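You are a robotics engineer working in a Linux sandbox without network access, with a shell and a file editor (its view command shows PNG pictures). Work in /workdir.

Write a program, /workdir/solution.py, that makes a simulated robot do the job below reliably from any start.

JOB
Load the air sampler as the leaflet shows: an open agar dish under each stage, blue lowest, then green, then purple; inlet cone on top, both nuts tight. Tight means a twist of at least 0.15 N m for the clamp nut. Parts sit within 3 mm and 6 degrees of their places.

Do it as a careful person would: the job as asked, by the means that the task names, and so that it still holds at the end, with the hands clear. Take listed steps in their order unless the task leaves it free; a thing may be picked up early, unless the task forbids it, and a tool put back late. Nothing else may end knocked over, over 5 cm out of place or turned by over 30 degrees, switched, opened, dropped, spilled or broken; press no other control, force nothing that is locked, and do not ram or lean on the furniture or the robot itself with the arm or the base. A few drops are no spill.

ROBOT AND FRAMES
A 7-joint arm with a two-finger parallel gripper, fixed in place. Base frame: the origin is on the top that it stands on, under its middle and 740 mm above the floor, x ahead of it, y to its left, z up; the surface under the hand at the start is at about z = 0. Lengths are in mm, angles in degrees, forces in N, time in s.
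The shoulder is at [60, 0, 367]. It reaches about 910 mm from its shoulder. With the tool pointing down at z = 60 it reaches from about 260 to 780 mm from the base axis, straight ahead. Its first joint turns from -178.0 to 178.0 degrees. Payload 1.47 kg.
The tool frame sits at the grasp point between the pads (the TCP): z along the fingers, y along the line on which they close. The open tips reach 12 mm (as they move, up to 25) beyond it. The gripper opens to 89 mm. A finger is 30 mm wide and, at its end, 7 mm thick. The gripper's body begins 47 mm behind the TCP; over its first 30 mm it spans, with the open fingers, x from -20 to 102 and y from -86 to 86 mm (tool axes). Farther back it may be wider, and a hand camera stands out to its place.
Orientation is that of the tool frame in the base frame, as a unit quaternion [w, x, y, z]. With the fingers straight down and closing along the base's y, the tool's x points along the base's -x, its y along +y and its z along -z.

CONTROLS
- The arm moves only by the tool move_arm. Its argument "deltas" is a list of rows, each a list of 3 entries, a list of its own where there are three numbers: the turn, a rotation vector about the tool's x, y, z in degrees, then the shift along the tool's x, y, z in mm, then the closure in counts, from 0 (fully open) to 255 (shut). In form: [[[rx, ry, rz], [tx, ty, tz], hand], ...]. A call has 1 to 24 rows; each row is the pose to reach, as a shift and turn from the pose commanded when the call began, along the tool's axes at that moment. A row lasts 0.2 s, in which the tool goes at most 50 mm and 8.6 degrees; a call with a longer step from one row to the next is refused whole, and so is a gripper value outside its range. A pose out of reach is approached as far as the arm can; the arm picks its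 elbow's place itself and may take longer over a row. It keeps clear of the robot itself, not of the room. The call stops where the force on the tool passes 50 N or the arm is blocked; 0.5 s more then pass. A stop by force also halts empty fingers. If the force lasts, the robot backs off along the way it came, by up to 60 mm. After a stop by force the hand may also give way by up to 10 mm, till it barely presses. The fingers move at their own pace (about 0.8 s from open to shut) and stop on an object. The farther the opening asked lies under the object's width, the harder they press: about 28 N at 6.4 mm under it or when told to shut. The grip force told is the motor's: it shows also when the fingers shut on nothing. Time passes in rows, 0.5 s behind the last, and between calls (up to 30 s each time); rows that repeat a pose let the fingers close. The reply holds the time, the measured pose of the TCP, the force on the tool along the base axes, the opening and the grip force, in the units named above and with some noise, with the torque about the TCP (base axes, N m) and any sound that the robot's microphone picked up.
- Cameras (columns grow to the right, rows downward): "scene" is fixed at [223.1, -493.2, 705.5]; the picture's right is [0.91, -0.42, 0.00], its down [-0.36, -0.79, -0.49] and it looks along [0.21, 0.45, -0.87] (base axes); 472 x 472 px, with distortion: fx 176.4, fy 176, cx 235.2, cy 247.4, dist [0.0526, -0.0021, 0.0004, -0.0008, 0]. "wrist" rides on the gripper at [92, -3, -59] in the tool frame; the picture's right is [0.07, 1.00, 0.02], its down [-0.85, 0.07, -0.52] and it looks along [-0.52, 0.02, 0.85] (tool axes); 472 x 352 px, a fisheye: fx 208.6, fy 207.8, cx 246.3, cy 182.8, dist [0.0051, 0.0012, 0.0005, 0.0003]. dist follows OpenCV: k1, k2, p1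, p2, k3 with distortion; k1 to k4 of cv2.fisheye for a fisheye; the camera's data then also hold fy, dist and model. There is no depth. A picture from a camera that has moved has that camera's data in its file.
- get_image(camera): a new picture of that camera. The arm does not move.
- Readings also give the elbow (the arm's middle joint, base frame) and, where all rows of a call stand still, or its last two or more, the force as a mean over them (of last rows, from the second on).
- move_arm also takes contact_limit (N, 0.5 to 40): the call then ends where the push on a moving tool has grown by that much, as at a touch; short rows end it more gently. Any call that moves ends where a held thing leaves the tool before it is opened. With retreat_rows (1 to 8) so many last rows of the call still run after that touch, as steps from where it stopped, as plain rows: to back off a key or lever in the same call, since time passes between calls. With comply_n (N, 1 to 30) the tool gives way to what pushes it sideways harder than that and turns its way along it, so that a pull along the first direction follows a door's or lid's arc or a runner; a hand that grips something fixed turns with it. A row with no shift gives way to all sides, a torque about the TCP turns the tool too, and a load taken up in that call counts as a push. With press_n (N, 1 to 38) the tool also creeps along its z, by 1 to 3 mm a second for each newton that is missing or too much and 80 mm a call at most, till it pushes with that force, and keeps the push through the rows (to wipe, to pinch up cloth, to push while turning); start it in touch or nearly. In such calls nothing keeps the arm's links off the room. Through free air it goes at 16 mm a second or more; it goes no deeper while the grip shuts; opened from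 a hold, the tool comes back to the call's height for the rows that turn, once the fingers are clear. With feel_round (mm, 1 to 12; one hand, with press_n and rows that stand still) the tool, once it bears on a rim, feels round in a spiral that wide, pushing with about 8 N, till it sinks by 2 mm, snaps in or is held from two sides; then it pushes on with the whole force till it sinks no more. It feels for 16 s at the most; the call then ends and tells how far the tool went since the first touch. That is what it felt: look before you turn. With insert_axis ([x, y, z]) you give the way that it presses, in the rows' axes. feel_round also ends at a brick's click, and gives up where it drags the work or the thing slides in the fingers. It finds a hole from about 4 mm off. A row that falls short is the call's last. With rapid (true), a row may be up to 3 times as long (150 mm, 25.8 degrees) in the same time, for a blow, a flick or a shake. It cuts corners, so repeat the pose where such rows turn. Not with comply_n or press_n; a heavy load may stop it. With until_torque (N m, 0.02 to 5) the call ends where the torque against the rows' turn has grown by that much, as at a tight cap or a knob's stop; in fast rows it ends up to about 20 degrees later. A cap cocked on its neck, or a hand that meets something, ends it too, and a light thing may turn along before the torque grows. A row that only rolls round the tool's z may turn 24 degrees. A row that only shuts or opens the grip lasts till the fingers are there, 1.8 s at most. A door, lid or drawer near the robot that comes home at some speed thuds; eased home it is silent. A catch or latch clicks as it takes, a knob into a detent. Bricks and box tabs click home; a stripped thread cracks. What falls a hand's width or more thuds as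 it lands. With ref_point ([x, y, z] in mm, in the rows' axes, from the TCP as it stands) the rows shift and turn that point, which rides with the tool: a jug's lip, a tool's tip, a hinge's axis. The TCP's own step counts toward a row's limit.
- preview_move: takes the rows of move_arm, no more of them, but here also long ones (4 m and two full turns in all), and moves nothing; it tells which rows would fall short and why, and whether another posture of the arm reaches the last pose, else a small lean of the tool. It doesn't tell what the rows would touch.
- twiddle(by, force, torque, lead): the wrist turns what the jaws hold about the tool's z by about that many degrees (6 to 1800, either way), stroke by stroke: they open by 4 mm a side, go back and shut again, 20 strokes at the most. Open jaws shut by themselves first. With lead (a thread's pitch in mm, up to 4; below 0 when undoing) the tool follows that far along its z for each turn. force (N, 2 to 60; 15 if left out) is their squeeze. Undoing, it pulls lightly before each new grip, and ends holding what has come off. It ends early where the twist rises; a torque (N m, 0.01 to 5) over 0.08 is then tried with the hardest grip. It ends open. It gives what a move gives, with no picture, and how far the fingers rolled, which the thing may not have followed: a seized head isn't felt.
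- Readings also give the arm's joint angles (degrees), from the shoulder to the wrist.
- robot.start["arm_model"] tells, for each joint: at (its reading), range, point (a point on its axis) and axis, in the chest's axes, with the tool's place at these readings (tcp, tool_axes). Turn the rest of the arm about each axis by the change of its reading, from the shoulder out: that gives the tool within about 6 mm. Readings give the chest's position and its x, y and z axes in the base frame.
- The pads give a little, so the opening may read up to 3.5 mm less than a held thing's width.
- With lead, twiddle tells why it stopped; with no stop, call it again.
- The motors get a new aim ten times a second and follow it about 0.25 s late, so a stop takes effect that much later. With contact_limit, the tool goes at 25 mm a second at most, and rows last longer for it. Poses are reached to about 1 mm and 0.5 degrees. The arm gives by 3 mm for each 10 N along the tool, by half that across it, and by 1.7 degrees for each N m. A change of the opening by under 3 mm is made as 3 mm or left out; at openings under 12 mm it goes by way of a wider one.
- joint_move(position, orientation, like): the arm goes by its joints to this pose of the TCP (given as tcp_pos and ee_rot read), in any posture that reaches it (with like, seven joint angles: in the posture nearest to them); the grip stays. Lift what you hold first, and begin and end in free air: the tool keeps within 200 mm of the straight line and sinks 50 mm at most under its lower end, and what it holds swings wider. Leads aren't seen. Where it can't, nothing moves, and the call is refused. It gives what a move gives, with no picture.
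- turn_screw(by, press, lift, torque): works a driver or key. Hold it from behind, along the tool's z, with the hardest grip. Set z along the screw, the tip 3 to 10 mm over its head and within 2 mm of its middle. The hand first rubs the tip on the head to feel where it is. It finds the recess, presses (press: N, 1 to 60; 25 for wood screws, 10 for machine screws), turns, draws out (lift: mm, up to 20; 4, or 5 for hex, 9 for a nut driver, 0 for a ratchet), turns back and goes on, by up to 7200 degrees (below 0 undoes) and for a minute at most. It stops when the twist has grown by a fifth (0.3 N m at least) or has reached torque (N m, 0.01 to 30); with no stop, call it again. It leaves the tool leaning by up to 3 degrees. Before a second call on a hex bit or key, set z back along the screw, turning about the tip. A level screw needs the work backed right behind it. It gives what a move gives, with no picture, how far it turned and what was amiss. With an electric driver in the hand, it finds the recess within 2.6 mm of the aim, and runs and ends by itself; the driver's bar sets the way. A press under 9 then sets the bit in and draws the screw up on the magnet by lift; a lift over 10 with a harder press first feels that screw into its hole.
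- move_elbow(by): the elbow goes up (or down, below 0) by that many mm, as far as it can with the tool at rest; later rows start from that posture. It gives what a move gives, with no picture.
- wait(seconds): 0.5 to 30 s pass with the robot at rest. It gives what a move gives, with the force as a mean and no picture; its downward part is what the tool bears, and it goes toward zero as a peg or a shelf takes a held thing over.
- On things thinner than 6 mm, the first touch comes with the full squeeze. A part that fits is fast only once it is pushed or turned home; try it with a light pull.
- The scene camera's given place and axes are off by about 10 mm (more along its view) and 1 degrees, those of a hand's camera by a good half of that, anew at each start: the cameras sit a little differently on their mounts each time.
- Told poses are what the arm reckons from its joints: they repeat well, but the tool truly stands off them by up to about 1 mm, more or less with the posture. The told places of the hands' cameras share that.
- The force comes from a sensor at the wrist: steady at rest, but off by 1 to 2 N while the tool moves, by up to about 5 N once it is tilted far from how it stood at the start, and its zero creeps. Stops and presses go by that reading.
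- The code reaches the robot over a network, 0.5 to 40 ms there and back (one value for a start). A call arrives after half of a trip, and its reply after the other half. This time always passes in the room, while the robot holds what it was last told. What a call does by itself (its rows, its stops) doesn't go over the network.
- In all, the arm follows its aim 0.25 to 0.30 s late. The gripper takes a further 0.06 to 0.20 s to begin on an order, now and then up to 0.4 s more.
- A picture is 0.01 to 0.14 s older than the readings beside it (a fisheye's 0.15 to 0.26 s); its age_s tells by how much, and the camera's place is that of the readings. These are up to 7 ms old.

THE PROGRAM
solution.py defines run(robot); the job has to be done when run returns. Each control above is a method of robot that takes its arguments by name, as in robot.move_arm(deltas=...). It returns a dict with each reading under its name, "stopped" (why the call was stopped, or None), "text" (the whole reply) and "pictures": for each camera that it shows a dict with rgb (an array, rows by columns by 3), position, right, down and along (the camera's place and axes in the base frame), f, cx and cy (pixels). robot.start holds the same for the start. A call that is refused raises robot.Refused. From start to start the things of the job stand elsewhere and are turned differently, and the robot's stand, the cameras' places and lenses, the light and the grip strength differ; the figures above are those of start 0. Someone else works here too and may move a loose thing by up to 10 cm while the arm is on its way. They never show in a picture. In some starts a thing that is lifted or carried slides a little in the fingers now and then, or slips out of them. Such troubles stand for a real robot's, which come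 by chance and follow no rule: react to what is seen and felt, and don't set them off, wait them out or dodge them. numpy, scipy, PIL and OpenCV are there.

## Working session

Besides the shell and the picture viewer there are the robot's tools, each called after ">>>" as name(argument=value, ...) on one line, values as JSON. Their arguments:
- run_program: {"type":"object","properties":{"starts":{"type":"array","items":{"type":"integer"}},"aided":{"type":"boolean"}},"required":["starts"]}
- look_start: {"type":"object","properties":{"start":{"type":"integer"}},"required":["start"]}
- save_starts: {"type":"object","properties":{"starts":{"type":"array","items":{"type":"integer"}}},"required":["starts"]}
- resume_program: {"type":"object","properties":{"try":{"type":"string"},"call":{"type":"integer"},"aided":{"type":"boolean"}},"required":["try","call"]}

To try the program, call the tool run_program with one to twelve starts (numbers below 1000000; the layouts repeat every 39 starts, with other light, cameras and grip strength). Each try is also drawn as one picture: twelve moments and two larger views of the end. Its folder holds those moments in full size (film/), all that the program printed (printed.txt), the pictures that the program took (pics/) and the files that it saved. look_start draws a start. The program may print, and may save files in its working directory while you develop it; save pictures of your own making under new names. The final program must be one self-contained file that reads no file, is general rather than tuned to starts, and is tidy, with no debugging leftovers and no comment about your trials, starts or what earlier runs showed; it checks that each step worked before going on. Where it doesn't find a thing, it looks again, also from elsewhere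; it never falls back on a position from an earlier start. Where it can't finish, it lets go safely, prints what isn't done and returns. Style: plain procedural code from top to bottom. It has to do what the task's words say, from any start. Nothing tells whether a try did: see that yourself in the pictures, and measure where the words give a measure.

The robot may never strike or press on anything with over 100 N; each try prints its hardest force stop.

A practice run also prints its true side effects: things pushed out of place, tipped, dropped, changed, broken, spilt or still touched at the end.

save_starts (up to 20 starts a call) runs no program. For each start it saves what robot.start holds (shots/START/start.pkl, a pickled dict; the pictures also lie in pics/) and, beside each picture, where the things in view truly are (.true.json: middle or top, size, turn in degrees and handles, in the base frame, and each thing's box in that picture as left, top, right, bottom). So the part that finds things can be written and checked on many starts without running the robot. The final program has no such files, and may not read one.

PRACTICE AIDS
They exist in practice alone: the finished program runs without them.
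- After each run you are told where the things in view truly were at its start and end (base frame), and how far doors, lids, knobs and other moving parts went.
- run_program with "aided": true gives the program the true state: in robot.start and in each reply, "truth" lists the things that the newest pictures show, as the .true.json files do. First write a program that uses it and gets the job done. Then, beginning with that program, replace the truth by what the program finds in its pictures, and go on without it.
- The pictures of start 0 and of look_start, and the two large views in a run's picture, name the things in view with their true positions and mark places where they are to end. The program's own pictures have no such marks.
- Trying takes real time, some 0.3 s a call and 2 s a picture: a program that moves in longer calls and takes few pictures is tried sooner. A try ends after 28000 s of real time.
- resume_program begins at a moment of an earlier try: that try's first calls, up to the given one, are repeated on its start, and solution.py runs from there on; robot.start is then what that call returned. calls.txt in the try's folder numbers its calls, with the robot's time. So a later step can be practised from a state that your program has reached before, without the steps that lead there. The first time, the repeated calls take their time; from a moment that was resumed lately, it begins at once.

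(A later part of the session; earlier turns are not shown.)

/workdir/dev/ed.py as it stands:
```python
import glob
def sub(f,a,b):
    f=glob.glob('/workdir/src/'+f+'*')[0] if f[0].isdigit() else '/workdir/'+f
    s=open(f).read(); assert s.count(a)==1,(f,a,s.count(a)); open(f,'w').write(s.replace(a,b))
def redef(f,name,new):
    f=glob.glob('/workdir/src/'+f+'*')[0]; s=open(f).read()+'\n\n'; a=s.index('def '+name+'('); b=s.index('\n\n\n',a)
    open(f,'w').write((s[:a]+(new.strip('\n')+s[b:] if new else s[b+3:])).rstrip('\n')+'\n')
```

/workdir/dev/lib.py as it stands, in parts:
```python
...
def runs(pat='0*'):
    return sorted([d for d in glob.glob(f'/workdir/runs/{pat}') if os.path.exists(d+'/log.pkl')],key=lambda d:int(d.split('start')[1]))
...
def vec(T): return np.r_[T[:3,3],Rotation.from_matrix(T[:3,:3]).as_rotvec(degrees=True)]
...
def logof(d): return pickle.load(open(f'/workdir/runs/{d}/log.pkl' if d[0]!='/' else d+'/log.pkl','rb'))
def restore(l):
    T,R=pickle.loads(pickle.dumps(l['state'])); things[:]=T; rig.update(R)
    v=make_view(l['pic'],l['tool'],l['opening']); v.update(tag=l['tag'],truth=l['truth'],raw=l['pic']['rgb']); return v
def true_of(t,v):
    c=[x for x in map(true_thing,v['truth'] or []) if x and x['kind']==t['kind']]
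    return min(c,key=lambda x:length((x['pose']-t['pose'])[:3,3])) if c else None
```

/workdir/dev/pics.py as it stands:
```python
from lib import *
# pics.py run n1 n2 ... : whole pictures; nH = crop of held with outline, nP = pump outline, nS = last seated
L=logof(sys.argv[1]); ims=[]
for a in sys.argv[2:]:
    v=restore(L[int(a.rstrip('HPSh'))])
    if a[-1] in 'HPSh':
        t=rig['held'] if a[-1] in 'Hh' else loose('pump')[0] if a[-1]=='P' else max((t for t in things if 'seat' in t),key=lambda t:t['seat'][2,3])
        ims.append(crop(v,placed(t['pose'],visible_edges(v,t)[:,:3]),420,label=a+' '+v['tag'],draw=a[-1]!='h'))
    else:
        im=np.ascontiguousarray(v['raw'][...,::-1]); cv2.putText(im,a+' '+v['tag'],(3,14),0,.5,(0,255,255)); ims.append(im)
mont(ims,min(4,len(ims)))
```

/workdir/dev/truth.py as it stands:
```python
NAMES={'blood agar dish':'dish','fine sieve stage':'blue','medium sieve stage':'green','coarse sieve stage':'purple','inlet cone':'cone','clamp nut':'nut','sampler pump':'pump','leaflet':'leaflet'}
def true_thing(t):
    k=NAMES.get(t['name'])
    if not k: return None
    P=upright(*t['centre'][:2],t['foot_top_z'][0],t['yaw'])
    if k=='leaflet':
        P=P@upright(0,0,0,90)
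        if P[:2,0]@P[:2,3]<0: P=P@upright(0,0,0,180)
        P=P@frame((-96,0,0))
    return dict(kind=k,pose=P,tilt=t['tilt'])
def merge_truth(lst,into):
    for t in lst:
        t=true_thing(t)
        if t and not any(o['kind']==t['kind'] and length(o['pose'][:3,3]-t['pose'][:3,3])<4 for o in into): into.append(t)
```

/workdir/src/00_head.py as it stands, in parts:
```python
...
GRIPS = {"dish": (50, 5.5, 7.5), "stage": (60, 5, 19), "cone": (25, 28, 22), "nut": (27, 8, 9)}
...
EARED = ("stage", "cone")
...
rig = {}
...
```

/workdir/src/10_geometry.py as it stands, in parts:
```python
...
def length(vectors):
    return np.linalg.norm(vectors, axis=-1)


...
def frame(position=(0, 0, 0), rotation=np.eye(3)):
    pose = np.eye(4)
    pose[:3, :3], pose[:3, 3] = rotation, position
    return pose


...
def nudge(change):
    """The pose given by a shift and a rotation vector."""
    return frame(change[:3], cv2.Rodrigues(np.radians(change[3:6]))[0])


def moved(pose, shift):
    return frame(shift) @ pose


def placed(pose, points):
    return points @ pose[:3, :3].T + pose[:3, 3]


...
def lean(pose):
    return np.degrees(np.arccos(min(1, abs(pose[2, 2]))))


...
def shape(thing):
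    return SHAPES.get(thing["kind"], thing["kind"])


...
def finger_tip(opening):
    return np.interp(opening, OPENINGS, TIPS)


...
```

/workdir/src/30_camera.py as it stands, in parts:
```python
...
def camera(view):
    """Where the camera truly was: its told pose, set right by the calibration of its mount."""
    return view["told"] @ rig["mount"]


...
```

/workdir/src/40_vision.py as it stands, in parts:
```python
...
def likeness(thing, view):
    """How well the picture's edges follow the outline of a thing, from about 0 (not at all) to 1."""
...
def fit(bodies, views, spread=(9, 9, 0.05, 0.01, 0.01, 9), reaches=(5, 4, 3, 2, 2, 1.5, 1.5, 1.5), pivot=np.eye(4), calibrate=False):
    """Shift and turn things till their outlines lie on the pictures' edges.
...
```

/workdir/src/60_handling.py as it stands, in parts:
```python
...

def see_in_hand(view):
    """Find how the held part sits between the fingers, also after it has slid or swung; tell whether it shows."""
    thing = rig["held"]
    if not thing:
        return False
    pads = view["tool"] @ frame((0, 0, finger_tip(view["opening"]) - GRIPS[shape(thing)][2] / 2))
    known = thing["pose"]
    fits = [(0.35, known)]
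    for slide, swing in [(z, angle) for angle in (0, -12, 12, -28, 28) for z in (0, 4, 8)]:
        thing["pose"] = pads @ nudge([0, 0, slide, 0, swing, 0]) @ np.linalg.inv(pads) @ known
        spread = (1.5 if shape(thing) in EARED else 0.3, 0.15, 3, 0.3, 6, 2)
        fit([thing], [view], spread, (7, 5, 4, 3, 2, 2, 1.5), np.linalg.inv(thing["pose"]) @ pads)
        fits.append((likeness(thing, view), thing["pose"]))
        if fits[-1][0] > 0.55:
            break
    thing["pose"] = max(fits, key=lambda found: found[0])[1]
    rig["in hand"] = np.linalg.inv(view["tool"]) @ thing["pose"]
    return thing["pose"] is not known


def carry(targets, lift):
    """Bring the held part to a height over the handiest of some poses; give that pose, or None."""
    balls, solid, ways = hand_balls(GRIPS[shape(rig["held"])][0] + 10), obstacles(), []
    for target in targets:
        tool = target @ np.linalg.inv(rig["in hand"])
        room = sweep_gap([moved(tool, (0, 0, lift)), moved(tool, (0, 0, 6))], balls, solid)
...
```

View /workdir/dev/v.png

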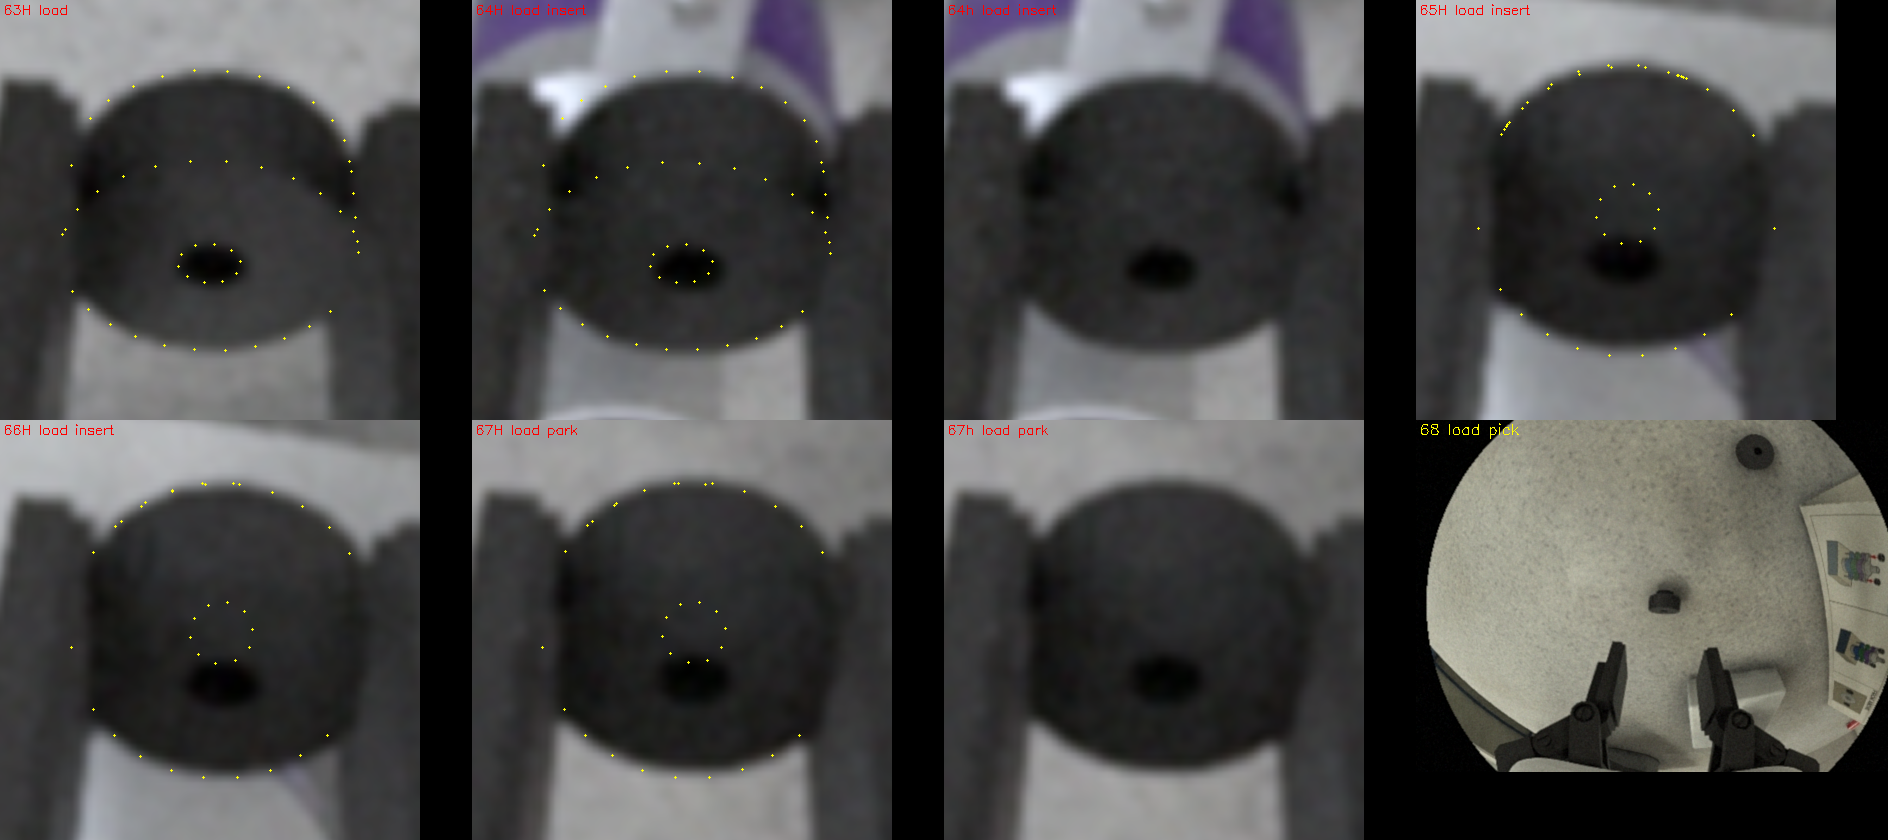

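```bash
cd /workdir/dev && awk '/load\(cone/{f=1} /load\(nut/{f=0} f' ../runs/014_start4/trace.txt | grep -v "lower() .* g[0-9.]*$" | sed 's/  */ /g' | cut -c1-175 | awk 'NR<22 || /see_in|feel|pump_in|seated/ || NR>52'; python3 pics.py 014_start4 58H 59H 60H 61H 62H 59h 60h 61h
```

```text
 293 393.6 load(cone, 0, 156, 134)
 293 393.6 pick(cone@[ 464. -328.7 -0.6] y148.7 l0.0)
 297 399.8 recognise(cone@[ 464. -328.7 -0.6] y148.7 l0.0, view57) -> True [ 463. -328.2 -0.6] y148.7 l0.0 like0.76 ERR[ 0. 0.8 -0.6] yaw-0.3 tilt0
 302 403.4 recognise(cone@[ 463. -328.2 -0.6] y148.7 l0.0, view58) -> True [ 462.9 -328.2 -0.6] y148.8 l0.0 like0.70 ERR[-0.1 0.8 -0.6] yaw-0.2 tilt0
 306 410.7 grip(cone@[ 463. -328.2 -0.6] y148.7 l0.0) -> True op24.3 F[-0.2, -0.1, -0.5] M[0.03, -0.03, -0.01] g26.7
 306 410.7 pick -> way cost24 lean0 direct=True 
 308 411.7 see_in_hand(view59) -> True [-0.8 0.2 52.3] swing[0.2 0.1] like0.58 ERR[0.1 0.4 0.5] yaw-0.2 tilt0
 308 411.7 insert(0, 156, 134)
 311 415.2 carry() -> [354.7 41.5 133.4] y110.4 l0.0 
 313 416.2 see_in_hand(view60) -> True [-1.1 -0. 52.3] swing[0.4 0.3] like0.59 ERR[-0.5 0.6 0.9] yaw0.5 tilt0
 313 416.2 pump_in_place(view60) -> True off[-1.8, 0.07, -0.16] like0.69 ERR[ 0.3 -1.2 -0.6] yaw0.2 tilt0
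 317 420.4 lower() -> 24.02 of -3 miss[0.7 0. ] F[-0.3, -0.3, 0.5] M[0.16, 0.05, 0.01] g26.9 STOP
 319 423.5 lower() -> 24.12 of -3 miss[-0.4 0. ] F[0.2, -0.2, 0.0] M[0.06, 0.01, -0.02] g27.3 STOP
 321 426.1 lower() -> 24.02 of -3 miss[-0.3 -1.1] F[-0.2, -0.2, 0.1] M[-0.01, -0.08, 0.01] g26.6 STOP
 324 429.6 lower() -> 23.92 of -3 miss[0.1 1.6] F[0.3, -0.3, -0.4] M[0.06, 0.01, -0.01] g26.8 STOP
 326 432.6 lower() -> 24.22 of -3 miss[-0.7 1.3] F[-0.3, -0.4, 0.1] M[0.0, -0.04, -0.01] g26.5 STOP
 330 436.8 lower() -> 24.02 of -3 miss[0.6 0.4] F[0.2, -0.1, 0.1] M[0.07, 0.04, -0.01] g26.4 STOP
 332 439.9 lower() -> 24.02 of -3 miss[-1.3 -0. ] F[-0.1, -0.2, -0.2] M[0.05, -0.03, 0.0] g26.7 STOP
 336 444.4 lower() -> 23.72 of -3 miss[ 1.5 -1.5] F[0.4, -0.3, 0.0] M[0.09, 0.04, -0.01] g26.3 STOP
 340 448.6 lower() -> 23.82 of -3 miss[2.3 0.9] F[-0.3, -0.2, -0.1] M[0.03, -0.03, 0.0] g26.8 STOP
 343 452.0 lower() -> 23.82 of -3 miss[ 0.5 -1.2] F[0.1, -0.4, -0.3] M[0.09, 0.0, -0.01] g26.7 STOP
 366 480.6 feel_down() -> False (22, -3, 3) off[0.08, 0.29] [-0.35, -0.01]
 369 483.2 see_in_hand(view61) -> True [-1.5 0.2 53.3] swing[0.7 0.1] like0.50 ERR[-0.6 0.5 0.1] yaw-1.5 tilt0
 369 483.2 pump_in_place(view61) -> True off[-1.85, 0.37, -0.13] like0.71 ERR[ 0. -1.4 -0.6] yaw0.3 tilt0
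 414 542.3 feel_down() -> False (22, -3, 3) off[-0.79, -0.71] [0.58, 1.19]
 417 544.8 see_in_hand(view62) -> True [-0.9 0.2 53.1] swing[0.7 0.1] like0.58 ERR[-0.6 0.1 0.6] yaw0.1 tilt0
 417 544.8 pump_in_place(view62) -> True off[-0.95, 0.31, -0.38] like0.80 ERR[-0.2 -0.5 -0.6] yaw0.0 tilt0
 423 555.6 lower() -> 8.62 of -3 miss[0.3 0. ] F[-0.2, 0.0, -1.2] M[0.02, -0.01, -0.01] g26.7 STOP
 425 560.8 lower() -> 0.83 of -3 miss[-0.4 -0.2] F[-0.1, -0.3, -0.5] M[0.08, -0.04, 0.0] g26.4 STOP
 425 560.8 feel_down() -> True (22, -3, 3) off[0.14, 0.44] [-0.42, -0.17]
 427 561.8 see_in_hand(view63) -> True [-1.1 0.3 53.2] swing[0.5 0. ] like0.62 ERR[-0.7 -0.5 1.2] yaw0.4 tilt1
 427 561.8 insert -> True 
 432 566.5 seated(cone@[354.7 41.5 133.4] y110.4 l0.0, view64) -> True off[ 0.1 0.1 0.3 0.1 -0. -0.3] like0.62 ERR[-0.4 -0.4 0.7] yaw0.0 tilt0
 432 566.5 load -> True Traceback (most recent call last):
  File "/workdir/dev/pics.py", line 8, in <module>
    ims.append(crop(v,placed(t['pose'],visible_edges(v,t)[:,:3]),420,label=a+' '+v['tag'],draw=a[-1]!='h'))
                             ~^^^^^^^^
TypeError: 'NoneType' object is not subscriptable
```

View /workdir/dev/v.png

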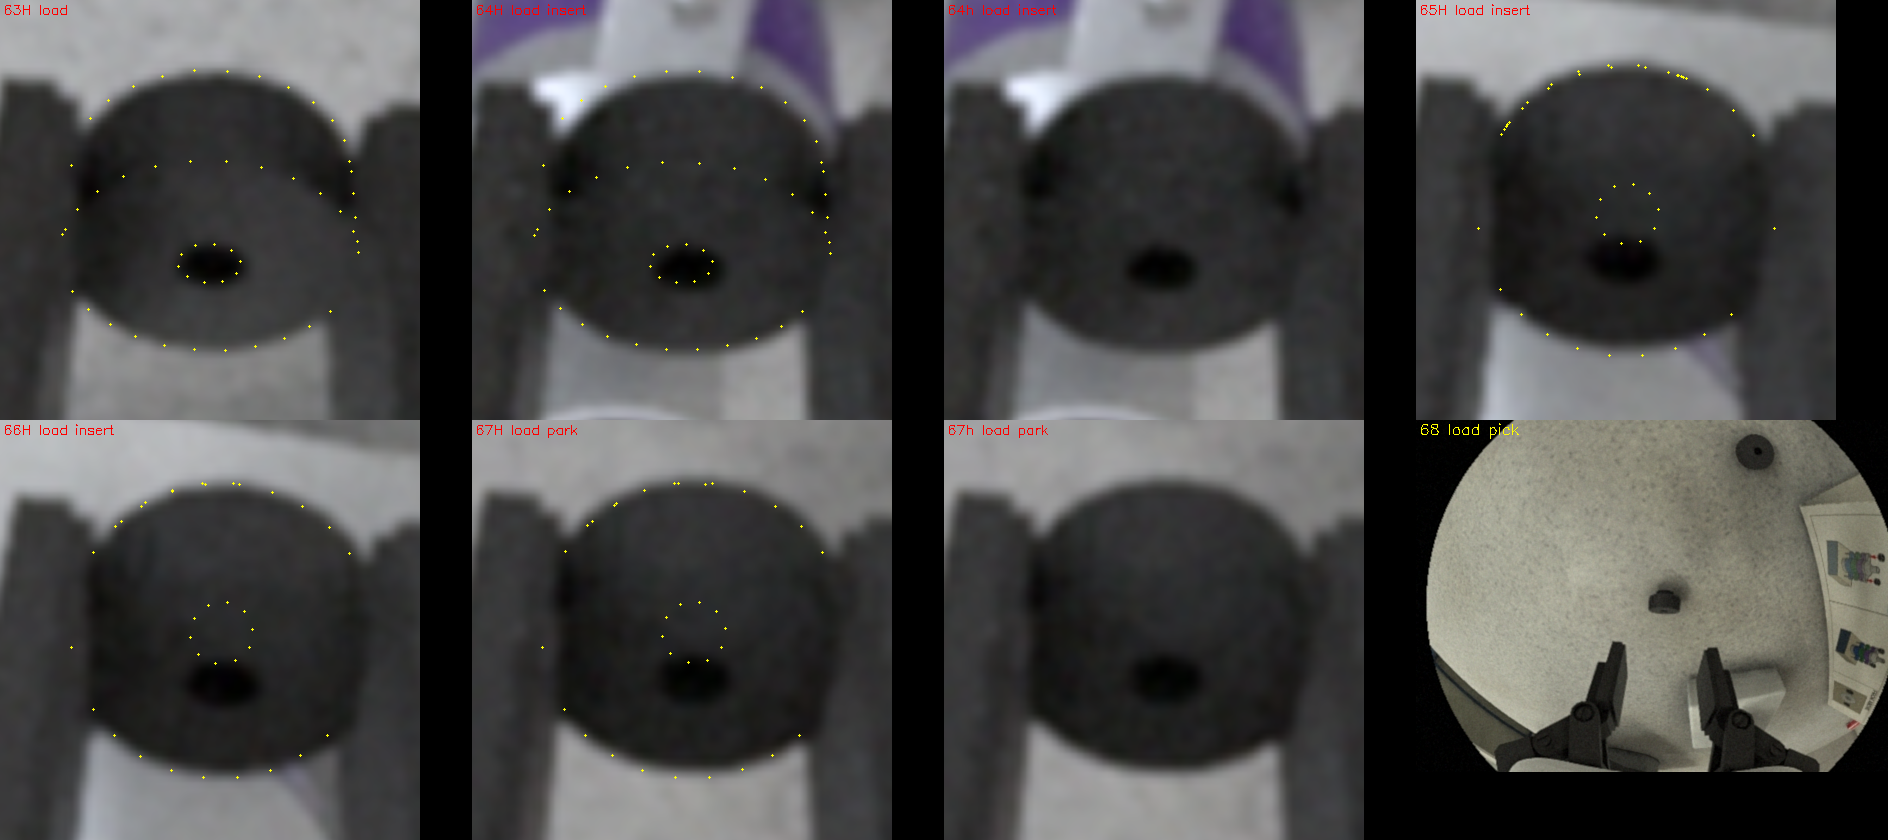

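```bash
cd /workdir/dev && python3 - <<'E'
from ed import *
sub('dev/pics.py',"    if a[-1] in 'HPSh':","    if a[-1] in 'PS' or a[-1] in 'Hh' and rig['held']:")
E
for s in 4 0 2; do echo start $s; grep "measure_pump\|pump_in_place\|feel_down" ../runs/014_start$s/trace.txt | sed 's/  */ /g; s/pump_in_place//; s/tilt0//; s/mount.*//' | cut -d' ' -f4- | cut -c1-120 | awk '/feel_down/{printf " | %s %s %s %s", $3,$(NF-1),$NF,""; next}{printf "\n%s",$0}' | head -14; done;  python3 pics.py 014_start4 60H 61H 62H 60P; grep -n "true\|pump" ../runs/014_start4/*.txt | grep -v trace | head
```

```text
start 4

measure_pump() -> True pump@[354.7 41.5 -0.6] y110.4 l0.0 ERR[-0.3 0.5 -0.6] yaw0.4  
(view18) -> True off[-0.24, 0.14, 0.27] like0.71 ERR[-0.3 0.2 -0.6] yaw0.7  | True [0.18, -0.24] 
(view24) -> True off[0.11, 0.22, -0.0] like0.62 ERR[-0.5 0.5 -0.6] yaw0.4  | True [-0.17, -0.09]  | True [0.66, 0.19] 
(view30) -> True off[-0.21, -0.06, 0.36] like0.70 ERR[-0.1 0.3 -0.6] yaw0.7  | True [0.42, -0.24] 
(view36) -> True off[-2.74, 0.33, -0.14] like0.77 ERR[ 0.4 -2.2 -0.6] yaw0.2  | True [-0.32, -0.38]  | True [0.46, 0.01] 
(view44) -> True off[-0.43, -0.28, 0.09] like0.78 ERR[ 0.1 0.2 -0.6] yaw0.5  | True [-0.57, -0.57] 
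(view54) -> True off[-2.58, 0.66, -0.08] like0.70 ERR[ 0. -2.2 -0.6] yaw0.3  | True [0.52, 0.04]  | True [0.6, -0.24] 
(view60) -> True off[-1.8, 0.07, -0.16] like0.69 ERR[ 0.3 -1.2 -0.6] yaw0.2  | False [-0.35, -0.01] 
(view61) -> True off[-1.85, 0.37, -0.13] like0.71 ERR[ 0. -1.4 -0.6] yaw0.3  | False [0.58, 1.19] 
(view62) -> True off[-0.95, 0.31, -0.38] like0.80 ERR[-0.2 -0.5 -0.6] yaw0.0  | True [-0.42, -0.17] 
(view68) -> True off[-0.28, 0.05, -0.03] like0.74 ERR[-0.2 0.2 -0.6] yaw0.4  | True [0.11, -0.38] 
(view74) -> True off[-0.13, -0.04, -0.08] like0.80 ERR[-0.2 0.4 -0.6] yaw0.3  | False [-0.8, 1.26] 
(view75) -> True off[0.12, -0.03, -0.13] like0.84 ERR[-0.3 0.6 -0.6] yaw0.3  | False [1.1, 0.16] 
start 0

measure_pump() -> True pump@[352.4 215.9 -0.4] y72.3 l0.0 ERR[ 0.4 -0.1 -0.4] yaw0.3  
(view18) -> True off[0.05, -0.43, -0.35] like0.74 ERR[ 0.8 -0.2 -0.4] yaw-0.1  | True [-0.27, -0.0] 
(view28) -> True off[-0.2, 0.01, -0.26] like0.70 ERR[ 0.3 -0.3 -0.4] yaw0.0  | True [0.1, 0.1]  | True [0.56, 0.02] 
(view34) -> True off[0.2, -0.44, -0.52] like0.72 ERR[ 0.9 -0. -0.4] yaw-0.2  | True [0.71, 0.03] 
(view40) -> True off[-0.14, 0.18, -0.36] like0.82 ERR[ 0.2 -0.2 -0.4] yaw-0.1  | True [0.2, -0.15]  | True [-0.27, -0.22] 
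(view46) -> True off[0.07, -0.88, -0.13] like0.73 ERR[ 1.2 -0.3 -0.4] yaw0.1  | True [0.35, 0.33] 
(view52) -> True off[-0.27, -0.21, -0.29] like0.76 ERR[ 0.5 -0.4 -0.4] yaw-0.0  | True [0.4, 0.02]  | True [0.54, 0.3] 
(view58) -> True off[0.57, -0.44, -0.01] like0.74 ERR[ 1. 0.3 -0.4] yaw0.3  | True [-0.01, 0.29] 
(view64) -> True off[0.22, -0.61, -0.28] like0.75 ERR[ 1. -0.1 -0.4] yaw-0.0  | False [1.35, 2.22] 
(view65) -> True off[1.07, -0.57, 0.3] like0.81 ERR[ 1.3 0.8 -0.4] yaw0.6  | False [2.04, 1.85] 
(view66) -> True off[1.27, -0.77, 0.2] like0.76 ERR[ 1.5 0.9 -0.4] yaw0.5  | False [1.94, 2.2] 
(view71) -> True off[0.3, -0.07, 0.4] like0.53 ERR[ 0.5 0.2 -0.4] yaw0.7  | True [-0.38, 0.14] 
(view78) -> True off[0.17, -0.15, -0.23] like0.76 ERR[ 0.6 0. -0.4] yaw0.0  | True [0.09, -0.15] 
start 2

measure_pump() -> True pump@[ 319.6 -302.4 -8.2] y54.0 l0.0 ERR[-0.4 -0.4 0.8] yaw-0.0  
(view18) -> True off[-0.17, -0.07, 0.0] like0.74 ERR[-0.4 -0.6 0.8] yaw-0.0  | True [0.05, -0.47] 
(view24) -> True off[0.5, 0.08, 0.03] like0.69 ERR[-0.2 0.1 0.8] yaw-0.0  | True [-0.5, 0.3]  | True [0.29, -0.1] 
(view30) -> True off[0.15, 0.24, -0.05] like0.77 ERR[-0.5 -0.1 0.8] yaw-0.1  | True [0.55, 0.1] 
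(view40) -> True off[0.77, -0.07, -0.11] like0.74 ERR[0.1 0.2 0.8] yaw-0.2  | True [0.28, 0.98]  | True [-0.42, -0.32] 
(view46) -> True off[-0.15, -0.52, 0.22] like0.71 ERR[-0.1 -0.8 0.8] yaw0.2  | True [0.33, -0.36] 
(view54) -> True off[-3.03, 0.21, -0.0] like0.69 ERR[-2.4 -2.7 0.8] yaw-0.0  | True [-0.31, 0.59]  | True [0.29, -0.11] 
(view60) -> True off[0.14, 0.25, 0.11] like0.62 ERR[-0.5 -0.1 0.8] yaw0.1  | True [0.22, -0.33] 
(view66) -> True off[-0.17, 0.24, -0.13] like0.74 ERR[-0.7 -0.4 0.8] yaw-0.2  | True [0.21, 0.16] 
(view72) -> True off[0.17, -0.83, -0.2] like0.81 ERR[ 0.4 -0.7 0.8] yaw-0.2  | True [0.52, -0.28] 
(view75) -> True off[0.19, -0.08, -0.31] like0.84 ERR[-0.2 -0.3 0.8] yaw-0.4 
(view76) -> True off[-0.27, 0.44, -0.3] like0.84 ERR[-0.9 -0.4 0.8] yaw-0.3 
(view77) -> True off[0.12, 0.05, -0.33] like0.84 ERR[-0.4 -0.3 0.8] yaw-0.4 ../runs/014_start4/printed.txt:2:  40   41.2   take_stock([11]) -> None pump[355  41]0.71 leaflet[512 182]0.70 blue[ 451 -139]1.08 green[ 205 -244]1.06 purple[217 -43]0.96 cone[ 463 -328]1.11 dish[361 299]1.41 dish[241 503]1.36 dish[277 203]1.29 nut[391 224]1.21 nut[109 320]1.15
../runs/014_start4/printed.txt:3:  53   81.0     recognise(pump@[355.   41.8  -1. ] y110.3 l0.0, view14) -> True [354.7  41.5  -1. ] y110.3 l0.0 like0.72 ERR[-0.3  0.5 -1. ] yaw0.3 tilt0
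../runs/014_start4/printed.txt:4:  53   81.0   measure_pump() -> True pump@[354.7  41.5  -0.6] y110.4 l0.0 ERR[-0.3  0.5 -0.6] yaw0.4 tilt0 mount[4.76, 1.49, 3.61, 0.3, 0.06, -1.25] table-0.6
../runs/014_start4/printed.txt:17:  74  106.5     pump_in_place(view18) -> True off[-0.24, 0.14, 0.27] like0.71 ERR[-0.3  0.2 -0.6] yaw0.7 tilt0
../runs/014_start4/printed.txt:36: 104  147.0     pump_in_place(view24) -> True off[0.11, 0.22, -0.0] like0.62 ERR[-0.5  0.5 -0.6] yaw0.4 tilt0
../runs/014_start4/printed.txt:64: 142  199.0     pump_in_place(view30) -> True off[-0.21, -0.06, 0.36] like0.70 ERR[-0.1  0.3 -0.6] yaw0.7 tilt0
../runs/014_start4/printed.txt:83: 173  237.9     pump_in_place(view36) -> True off[-2.74, 0.33, -0.14] like0.77 ERR[ 0.4 -2.2 -0.6] yaw0.2 tilt0
../runs/014_start4/printed.txt:112: 222  303.8     pump_in_place(view44) -> True off[-0.43, -0.28, 0.09] like0.78 ERR[ 0.1  0.2 -0.6] yaw0.5 tilt0
../runs/014_start4/printed.txt:145: 278  368.6     pump_in_place(view54) -> True off[-2.58, 0.66, -0.08] like0.70 ERR[ 0.  -2.2 -0.6] yaw0.3 tilt0
../runs/014_start4/printed.txt:169: 313  416.2     pump_in_place(view60) -> True off[-1.8, 0.07, -0.16] like0.69 ERR[ 0.3 -1.2 -0.6] yaw0.2 tilt0
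```

View /workdir/dev/v.png

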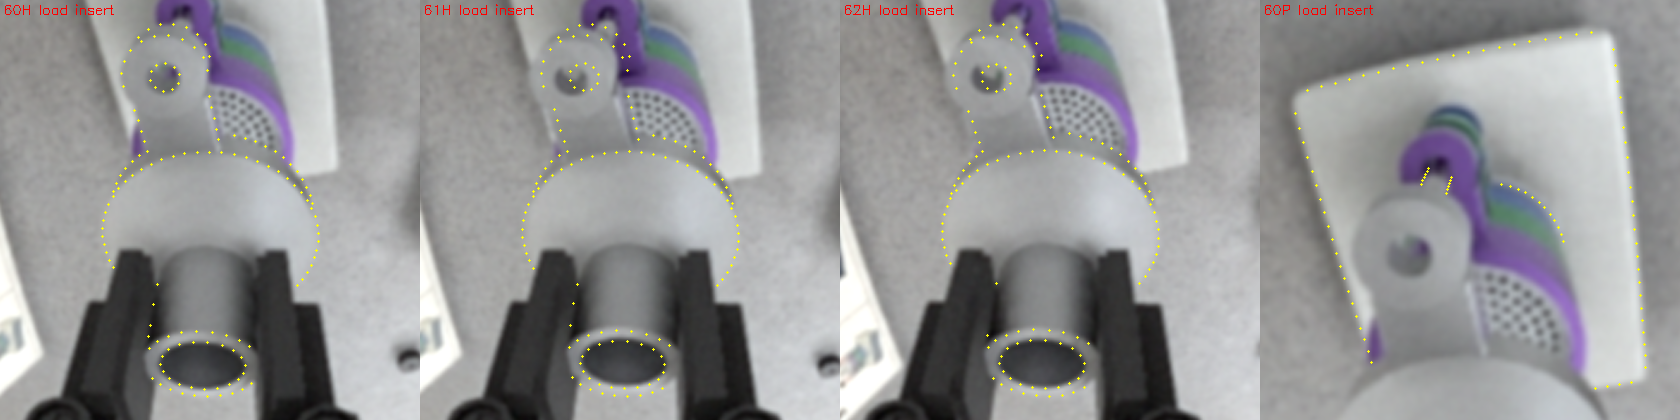

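```bash
cd /workdir/dev && cat > h1.py <<'E'
from lib import *
# free-fit repeatability for held parts
import collections
R=collections.defaultdict(list)
for d in runs('014_*'):
    L=logof(d); out=collections.defaultdict(list)
    for n,l in enumerate(L):
        if not l['state'][1]['held']: continue
        v=restore(l); t=rig['held']; tr=true_of(t,v)
        if lean(rig['in hand'])>5 or not tr or tr['tilt']>4: continue
        pads = v["tool"] @ frame((0, 0, finger_tip(v["opening"]) - GRIPS[shape(t)][2] / 2)); known=t['pose']
        fit([t],[v],(4,.15,4,.3,6,3),(5,4,3,2,2,1.5,1.5),np.linalg.inv(known)@pads)
        c=vec(np.linalg.inv(pads)@t['pose']@np.linalg.inv(known)@pads)
        out[shape(t)].append(f"{n}:{c[0]:.1f},{c[2]:.1f},{c[4]:.0f}"); R[shape(t)].append(c)
    for k in('nut','dish'): print(d[-6:],k,' '.join(out[k]))
for k in R: print(k,np.mean(R[k],0),np.std(R[k],0))
E
time python3 h1.py
```

```text
start0 nut 63:-0.4,0.2,0 64:0.6,-1.1,1 77:-0.3,-0.2,1 78:-0.3,0.3,-1 79:-0.1,0.4,0 83:-1.0,0.4,0 84:-0.4,0.5,-0 85:0.3,0.3,1
start0 dish 17:-0.5,0.4,3 19:-0.9,0.8,-1 33:-0.4,0.4,-0 34:-1.0,1.7,1 35:-0.8,0.3,-0 45:-0.4,0.1,-0 46:-1.1,1.6,1 47:0.0,-0.1,-1
start1 nut 63:-1.0,0.3,1 64:-0.2,0.7,0 65:-1.0,0.7,1 69:-0.8,0.3,0 70:-0.2,0.8,-0 71:-0.5,0.3,1
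start1 dish 17:-0.7,0.2,-1 18:-0.6,0.6,-0 19:-3.2,4.5,-2 29:-1.3,0.1,-0 30:-1.2,1.9,0 31:-3.1,3.8,-0 41:-0.3,0.5,-0 42:0.1,0.5,0 43:-2.5,3.4,-0
start2 nut 65:-0.4,0.3,-0 66:-0.3,0.7,-1 67:-0.1,0.0,-0 71:-0.6,0.5,1 72:-0.1,0.4,-2 73:-0.4,0.1,0
start2 dish 17:-0.0,0.3,-1 18:0.6,-0.5,0 19:-0.6,2.1,-5 29:-0.5,-0.3,-0 30:0.5,-0.1,-1 31:2.4,-2.5,1 45:-0.4,0.7,-1 46:-0.4,1.4,1 47:-1.8,1.8,1
start3 nut 59:-1.0,0.6,-0 60:-0.5,0.8,-1 61:-0.3,0.8,-0 65:-0.7,0.0,0 66:-0.7,0.5,-1 67:-0.4,1.0,0
start3 dish 17:-0.1,0.3,-0 18:-0.3,-0.4,-0 19:-0.4,1.0,-1 29:-0.6,0.8,-0 30:-0.2,0.2,-0 31:-3.3,4.0,-1 41:-0.5,0.1,-0 42:-0.0,0.5,-0 43:-0.1,-0.5,-1
start4 nut 67:-0.9,0.5,0 68:-0.6,0.6,-0 69:-0.5,0.5,0 73:-0.3,-0.6,1 74:2.3,-1.5,-0 75:1.8,-2.2,1 76:1.9,-1.7,1 77:1.2,-1.0,0 80:-0.9,-0.2,0 81:-0.0,0.6,-0 82:0.2,0.0,0
start4 dish 17:-1.7,1.6,0 18:-0.1,-0.4,-1 19:0.1,-0.5,-1 29:-0.3,-0.4,-1 30:-0.4,0.9,0 31:1.4,-1.6,0 43:-0.7,0.4,-1 44:-0.9,1.5,1 45:0.9,-1.5,0
start5 nut 67:-0.5,-0.4,0 68:-0.5,0.3,-0 69:0.0,0.7,1 73:-0.6,-0.1,0 74:-0.6,0.6,-0 75:0.4,0.3,1
start5 dish 17:1.2,-1.0,-0 18:-0.3,0.6,1 19:-2.8,2.2,-2 33:-0.9,0.7,0 34:-1.3,1.6,-0 35:-2.9,2.5,-1 45:-0.8,0.9,-0 46:-0.4,0.6,0 47:-0.2,0.1,1
dish [-0.64  0.05  0.71  0.06 -0.24 -0.01] [1.1  0.11 1.33 0.11 1.07 0.42]
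stage [-0.06  0.08 -0.02 -0.01  0.   -0.02] [0.26 0.22 0.41 0.07 0.18 0.24]
cone [-0.05  0.06  0.03 -0.   -0.07  0.  ] [0.26 0.16 0.43 0.15 0.21 0.91]
nut [-0.2   0.07  0.14  0.    0.11  0.01] [0.75 0.09 0.69 0.02 0.57 0.34]
real	0m8.544s
user	0m8.480s
sys	0m0.204s
```

```bash
cd /workdir/dev && python3 - <<'E'
from ed import *
sub('10','''def moved(pose, shift):''','''def change_of(pose):
    """The shift and the rotation vector that give a pose."""
    return np.r_[pose[:3, 3], Rotation.from_matrix(pose[:3, :3]).as_rotvec(degrees=True)]


def moved(pose, shift):''')
redef('60','see_in_hand','''
def see_in_hand(view):
    """Find how the held part sits between the fingers, also after it has slid or swung; tell whether it shows."""
    thing = rig["held"]
    if not thing:
        return False
    known, eared = thing["pose"], shape(thing) in EARED
    pads = view["tool"] @ frame((0, 0, finger_tip(view["opening"]) - GRIPS[shape(thing)][2] / 2))
    pivot = np.linalg.inv(known) @ pads
    guesses = [(slide / 2, 0, slide, 0, swing, yaw) for slide in (0, -4, 4, 8) for swing in (0, -12, 12)
               for yaw in ((0, -4, 4) if eared else (0,))]
    fits = []
    for guess in guesses:
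        thing["pose"] = pads @ nudge(guess) @ np.linalg.inv(pivot)
        fit([thing], [view], (4, 0.15, 4, 0.3, 6, 4), (6, 4, 3, 2, 2, 1.5), pivot)
        change = change_of(np.linalg.inv(pads) @ thing["pose"] @ pivot)
        fits.append((likeness(thing, view) - 0.004 * length(change), change))
    score, change = max(fits, key=lambda found: found[0])
    if not eared and abs(change[0]) < 1.6:
        sight = placed(np.linalg.inv(pads), camera(view)[:3, 3])
        change[:3] -= sight * change[0] / sight[0]
    thing["pose"] = pads @ nudge(change * (score > 0.4)) @ np.linalg.inv(pivot)
    rig["in hand"] = np.linalg.inv(view["tool"]) @ thing["pose"]
    return score > 0.4
''')
E
cat > h2.py <<'E'
from lib import *
import collections
R=collections.defaultdict(list); rng=np.random.default_rng(0); t0=time.time()
for d in runs(sys.argv[1]+'_*'):
    L=logof(d)
    for n,l in enumerate(L):
        if not l['state'][1]['held']: continue
        v=restore(l); t=rig['held']; tr=true_of(t,v)
        if len(sys.argv)>2 and shape(t) not in sys.argv[2:]: continue
        if not tr or abs(tr['tilt']-lean(t['pose']))>4 or lean(rig['in hand'])>30 and shape(t)=='nut' or ('insert' in l['tag'] and t['pose'][2,3]<160): continue
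        pads = v["tool"] @ frame((0, 0, finger_tip(v["opening"]) - GRIPS[shape(t)][2] / 2)); known=t['pose']
        ok=see_in_hand(v); ref=t['pose']; c=vec(np.linalg.inv(pads)@ref@np.linalg.inv(known)@pads)
        if not ok or length(c[:3])>1.3 or abs(c[4])>2 or abs(c[5])>.8 and shape(t) in EARED: print(d[-6:],n,t['kind'],ok,'change',c.round(1),round(likeness(t,v),2))
        for k in range(1):
            p=rng.uniform(-1,1,6)*[5,0,5,0,10,5*(shape(t) in EARED)]
            t['pose']=pads@nudge(p)@np.linalg.inv(pads)@ref; ok=see_in_hand(v)
            e=vec(np.linalg.inv(ref)@t['pose']); e[5]*=shape(t) in EARED; R[shape(t)].append(np.r_[length(e[:2]),abs(e[2]),length(e[3:5]),abs(e[5])])
            if length(e[:2])>2 or length(e[3:5])>3 or abs(e[5])>1 or not ok: print('   miss',d[-6:],n,t['kind'],ok,p.round(0),e.round(1),round(likeness(t,v),2))
for k in R: print(k,len(R[k]),np.median(R[k],0),np.percentile(R[k],90,0))
print(time.time()-t0)
E
python3 h2.py 014
```

```text
start0 17 dish True change [  3.5  -0.1  -3.    0.1 -11.8  -0.4] 0.61
   miss start0 23 blue True [ 1.  0.  0.  0.  6. -5.] [ 0.9 -0.2  2.2  0.2  3.4  0.2] 0.45
   miss start0 24 blue True [ 4. -0.  2. -0.  7.  0.] [-1.   0.   1.1 -0.   4.1  0. ] 0.49
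   miss start0 39 green True [ 1. -0. -1.  0. -5.  1.] [ 1.3  0.   3.5  0.2 -5.5 -0.1] 0.56
   miss start0 46 dish True [-1. -0. -4.  0. -4.  0.] [ 1.2  3.7  8.8 -6.4  2.3  0. ] 0.8
   miss start0 58 cone True [-1.  0.  2.  0. -8.  2.] [-0.4 -0.  -2.6 -1.6  3.1  0.2] 0.55
   miss start1 23 blue True [ 5. -0.  1.  0.  7. -4.] [-1.3  0.   1.4  0.   4.7 -0.5] 0.5
   miss start1 35 green True [-0.  0.  3. -0. -5.  4.] [ 0.9  0.1 -1.3  0.1 -4.6  0.1] 0.55
   miss start1 36 green True [ 4.  0. -2.  0. -4. -3.] [ 0.2  0.   4.9 -0.2 -5.1 -0.1] 0.46
start1 42 dish True change [-0.  -0.   1.  -0.1  2.4 -0. ] 0.8
   miss start1 47 purple True [-1.  0.  1.  0. -6.  0.] [-0.1  0.3 -0.8  0.3  5.8 -4.6] 0.5
   miss start1 51 purple True [ 5.  0. -2. -0.  3. -3.] [-3.6  0.2  1.6  0.   3.2 -0.5] 0.51
   miss start3 18 dish True [-3.  0.  1.  0. -8. -0.] [-2.  -1.5 -2.6  0.2  0.3 -0. ] 0.88
   miss start3 23 blue True [ 0. -0. -5. -0.  9. -3.] [ 0.3  0.1  2.8 -0.1 -3.4  0.1] 0.58
   miss start3 24 blue True [ 4.  0. -1. -0.  6.  2.] [-1.7 -0.  -0.9  0.1  3.2 -0.3] 0.55
   miss start4 35 green True [ 1.  0.  3.  0. -5.  4.] [-0.5 -0.   2.4  0.1  3.3  0.1] 0.6
   miss start4 49 purple False [-3. -0. -1.  0. -6.  3.] [ 4.4  0.3  3.1  1.6 -6.1 -2.4] 0.34
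   miss start4 50 purple True [ 4. -0.  0.  0.  4. -4.] [-0.9 -0.1  2.3 -0.8 -5.1  1.6] 0.5
   miss start4 59 cone True [ 2.  0.  1.  0. -7. -4.] [-1.5  0.2 -0.2  0.6  3.7 -0.4] 0.47
   miss start4 60 cone True [-4. -0.  0. -0.  6. -5.] [-0.2 -0.3 -3.2  0.7  3.7 -0.4] 0.54
start4 61 cone True change [-0.3  0.1  1.  -0.2 -0.1 -4. ] 0.56
   miss start4 61 cone True [-1. -0. -3. -0. -6. -2.] [-0.2 -0.1 -3.3  0.9  3.8 -0.1] 0.5
start4 62 cone True change [ 0.6 -0.  -0.2 -0.  -0.  -2.3] 0.58
start4 74 nut True change [ 2.   0.  -1.3  0.1 -0.7 -0.1] 0.74
start4 75 nut True change [ 2.2  0.1 -2.5 -0.   1.3 -0.4] 0.76
start4 76 nut True change [ 1.9 -0.  -1.7 -0.   0.7  0.1] 0.79
   miss start5 23 blue True [-2. -0. -0. -0.  6. -3.] [0.  0.3 1.7 1.1 3.5 2. ] 0.49
   miss start5 24 blue False [ 4.  0. -4. -0. -4. -1.] [4.  0.1 1.6 0.6 4.1 0.8] 0.36
   miss start5 28 blue True [-1. -0. -2. -0.  9. -0.] [-0.6  0.   2.7 -0.1  3.6 -0.1] 0.57
start5 40 green True change [-0.2 -0.1  2.4 -0.1 -0.2 -1.6] 0.7
   miss start5 40 green True [-3. -0. -0.  0.  3. -2.] [-0.3 -0.1 -2.8  0.2  3.6 -0.3] 0.46
   miss start5 52 purple False [ 5.  0.  4.  0.  6. -4.] [ 3.4  0.6 -6.1  2.1 -6.   3.1] 0.21
   miss start5 56 purple True [ 4. -0.  0. -0.  6. -0.] [-0.  -0.1  2.9 -0.1  3.5  0.1] 0.5
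start5 62 cone True change [-0.  -0.1  1.4  0.3  0.4  3.5] 0.63
   miss start5 68 nut True [-3.  0.  3.  0. -7.  0.] [-2.2 -0.9 -1.8 -0.4  0.6  0. ] 0.65
dish 35 [0.7  0.67 0.26 0.  ] [1.67 2.31 1.5  0.  ]
stage 48 [0.19 0.69 2.23 0.1 ] [1.43 2.86 5.16 1.08]
cone 14 [0.1  0.08 0.33 0.07] [1.17 3.01 3.8  0.43]
nut 31 [0.58 0.46 0.39 0.  ] [1.38 1.18 0.72 0.  ]
243.5603232383728
```

```bash
cd /workdir/dev && python3 - <<'E'
from ed import *
redef('60','see_in_hand','''
def see_in_hand(view):
    """Find how the held part sits between the fingers, also after it has slid or swung; tell whether it shows."""
    thing = rig["held"]
    if not thing:
        return False
    eared = shape(thing) in EARED
    pads = view["tool"] @ frame((0, 0, finger_tip(view["opening"]) - GRIPS[shape(thing)][2] / 2))
    pivot = np.linalg.inv(thing["pose"]) @ pads
    best, change = -1, np.zeros(6)
    for jolt in [0, *np.random.default_rng(0).normal(0, (2.5, 0, 3, 0, 4.5, 3 * eared), (40 if eared else 12, 6))]:
        thing["pose"] = pads @ nudge(change * (1, 0, 1, 0, 1, 1) + jolt) @ np.linalg.inv(pivot)
        fit([thing], [view], (5, 0.15, 5, 0.3, 8, 5), (5, 4, 3, 2, 2, 1.5), pivot)
        found = change_of(np.linalg.inv(pads) @ thing["pose"] @ pivot)
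        score = likeness(thing, view) - 0.008 * length(found)
        if score > best + 0.01:
            best, change = score, found
    if not eared and abs(change[0]) < 1.6:
        sight = placed(np.linalg.inv(pads), camera(view)[:3, 3])
        change[:3] -= sight * change[0] / sight[0]
    thing["pose"] = pads @ nudge(change * (best > 0.4)) @ np.linalg.inv(pivot)
    rig["in hand"] = np.linalg.inv(view["tool"]) @ thing["pose"]
    return best > 0.4
''')
E
python3 h2.py 014
```

```text
start0 17 dish True change [ 2.8  0.1 -0.3 -0.  -0.8  1.1] 0.55
   miss start0 46 dish True [-1. -0. -4.  0. -4.  0.] [ 1.4  4.1  9.3 -6.1  2.   0. ] 0.8
   miss start1 30 dish True [ 4. -0.  4. -0. -2. -0.] [ 1.1  3.1  8.6 -5.7  2.2  0. ] 0.76
   miss start2 18 dish True [ 5.  0. -0. -0.  8. -0.] [-0.6 -0.1 -1.2  1.6  3.7 -0. ] 0.6
   miss start2 72 nut False [ 3.  0. -0. -0. -9. -0.] [ 1.4  0.   0.4 -0.1  8.5  0. ] 0.11
   miss start3 18 dish True [-3.  0.  1.  0. -8. -0.] [-1.7 -1.5 -3.3  0.6 -0.7  0. ] 0.88
   miss start3 59 nut False [ 2.  0.  2. -0.  2.  0.] [ 2.1  1.3 -1.8  0.8 -1.3 -0. ] 0.07
start4 17 dish True change [-1.6  0.1  1.5  0.1  0.2  1.7] 0.88
   miss start4 44 dish True [ 2. -0.  5.  0.  7. -0.] [-1.1 -2.5 -3.  -3.4  1.7  0. ] 0.6
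   miss start4 49 purple False [-3. -0. -1.  0. -6.  3.] [ 4.4  0.3  3.1  1.6 -6.1 -2.3] 0.34
   miss start4 50 purple False [ 4. -0.  0.  0.  4. -4.] [-4.4 -0.5 -2.4 -2.   4.4  2.9] 0.14
start4 61 cone True change [-0.2  0.2  0.9 -0.  -0.2 -4. ] 0.56
start4 62 cone True change [ 0.6 -0.  -0.2  0.  -0.  -2.1] 0.58
start4 74 nut True change [ 2.9  0.1 -2.   0.1  0.1 -1.4] 0.74
start4 75 nut True change [ 2.5  0.1 -2.8  0.   1.5 -0.8] 0.78
   miss start4 75 nut False [-4.  0. -5. -0. -2. -0.] [-0.8 -4.   4.9 -1.6  0.3  0. ] 0.18
start4 76 nut True change [ 2.  -0.  -1.7 -0.   0.8  0.1] 0.79
   miss start4 81 nut False [-2.  0. -5. -0. -5.  0.] [-0.6 -3.3  4.8 -5.1  0.9 -0. ] 0.11
   miss start5 24 blue False [ 4.  0. -4. -0. -4. -1.] [4.  0.1 1.7 0.6 4.1 0.8] 0.36
start5 40 green True change [-0.2 -0.1  2.4 -0.1 -0.2 -1.5] 0.7
   miss start5 52 purple False [ 5.  0.  4.  0.  6. -4.] [ 3.4  0.6 -6.2  2.1 -6.   3.1] 0.21
start5 62 cone True change [-0.  -0.1  1.3  0.3  0.3  3.3] 0.63
   miss start5 68 nut True [-3.  0.  3.  0. -7.  0.] [-2.1 -0.9 -1.8 -0.2  0.2  0. ] 0.65
dish 35 [0.69 0.82 0.31 0.  ] [2.11 3.15 2.96 0.  ]
stage 48 [0.07 0.04 0.06 0.06] [0.52 0.36 0.34 0.67]
cone 14 [0.08 0.05 0.09 0.11] [0.21 0.34 1.19 0.18]
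nut 31 [1.   0.88 0.34 0.  ] [2.27 1.78 1.84 0.  ]
268.9133765697479
```

```bash
cd /workdir/dev && python3 - <<'E'
from ed import *
redef('60','see_in_hand','''
def see_in_hand(view):
    """Find how the held part sits between the fingers, also after it has slid or swung; tell whether it shows."""
    thing = rig["held"]
    if not thing:
        return False
    eared = shape(thing) in EARED
    pads = view["tool"] @ frame((0, 0, finger_tip(view["opening"]) - GRIPS[shape(thing)][2] / 2))
    pivot = np.linalg.inv(thing["pose"]) @ pads
    best, change, shows = -1, np.zeros(6), False
    for k, jolt in enumerate([0, *np.random.default_rng(0).normal(0, (2.5, 0, 3, 0, 4.5, 3 * eared), (36 if eared else 16, 6))]):
        thing["pose"] = pads @ nudge((change + jolt) * (1, 0, 1, 0, k % 2, 1)) @ np.linalg.inv(pivot)
        fit([thing], [view], (3, 0.1, 3, 0.1, 0.1, 5), (8, 6, 4), pivot)
        fit([thing], [view], (5, 0.15, 5, 0.3, 8, 5), (3, 2, 2, 1.5), pivot)
        found = change_of(np.linalg.inv(pads) @ thing["pose"] @ pivot)
        score = likeness(thing, view) - 0.015 * length(found)
        if score > best + 0.01:
            best, change, shows = score, found, likeness(thing, view) > 0.4
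    if not eared and abs(change[0]) < 1.6:
        sight = placed(np.linalg.inv(pads), camera(view)[:3, 3])
        change[:3] -= sight * change[0] / sight[0]
    thing["pose"] = pads @ nudge(change * shows) @ np.linalg.inv(pivot)
    rig["in hand"] = np.linalg.inv(view["tool"]) @ thing["pose"]
    return shows
''')
E
python3 h2.py 014 dish nut > a.txt & python3 h2.py 014 stage cone; wait; cat a.txt; python3 pics.py 014_start0 17H 17h 46H 46h
```

```text
   miss start1 47 purple True [-1.  0.  2.  0. -8.  2.] [ 1.9  0.9 -0.6  1.8  1.2 -4.7] 0.51
   miss start4 54 purple True [ 2.  0. -4.  0.  6.  5.] [ 0.   0.  -0.1  0.2  0.  -7.1] 0.53
start4 61 cone True change [-0.3  0.2  1.  -0.2 -0.1 -3.9] 0.56
start4 62 cone True change [ 0.6 -0.  -0.1 -0.   0.  -2.2] 0.58
start5 40 green True change [-0.  -0.2  2.4 -0.2 -0.3 -1.7] 0.71
   miss start5 51 purple False [  3.   0.  -3.   0. -10.   2.] [ 0.7 -0.2  1.5 -1.3  9.7 -1.8] 0.03
   miss start5 52 purple True [ 2.  0.  1. -0. -5.  1.] [1.1 0.1 2.  0.6 3.3 0.1] 0.44
start5 62 cone True change [-0.  -0.2  1.4  0.3  0.4  3.4] 0.64
stage 48 [0.04 0.02 0.06 0.03] [0.33 0.36 0.79 0.32]
cone 14 [0.05 0.05 0.06 0.05] [0.19 0.25 1.28 0.32]
318.92588901519775
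start0 17 dish True change [ 2.9  0.1 -0.4  0.  -0.7  1. ] 0.55
   miss start0 17 dish True [ 1. -0. -5. -0.  6.  0.] [ 1.5 -1.5  2.1 -2.8 -3.3 -0. ] 0.49
   miss start1 30 dish True [-1.  0.  2.  0. -8.  0.] [ 0.6  0.9 -2.5 -8.8  3.5 -0. ] 0.64
   miss start3 18 dish True [  0.  -0.   5.   0. -10.   0.] [-3.8 -2.6 -5.  -3.1  4.2 -0. ] 0.8
start4 17 dish True change [-1.7  0.2  1.6  0.1  0.3  3.5] 0.88
   miss start4 17 dish True [ 2.  0. -4.  0. -2. -0.] [ 4.4  3.6 10.7 -4.2  4.7 -0. ] 0.82
   miss start4 18 dish True [ 5.  0. -0. -0.  8. -0.] [ 4.7  3.5  6.1  3.7 -4.5 -0. ] 0.53
   miss start4 44 dish True [ 3. -0.  5.  0.  0.  0.] [ 1.   1.9  5.6 -4.8  1.7 -0. ] 0.64
start4 74 nut True change [ 2.2  0.1 -1.4  0.  -0.4 -4.8] 0.76
start4 75 nut True change [ 2.   0.1 -2.4  0.   1.1 -1.1] 0.73
start4 76 nut True change [ 2.1 -0.  -1.8 -0.   0.9  0. ] 0.79
   miss start5 17 dish True [  3.   0.  -3.   0. -10.   0.] [-3.1 -1.  -3.3 -1.   4.3 -0. ] 0.8
dish 35 [0.97 0.9  0.32 0.  ] [2.81 4.35 5.15 0.  ]
nut 31 [0.77 0.72 0.23 0.  ] [1.25 1.09 0.63 0.  ]
52.3075737953186
```

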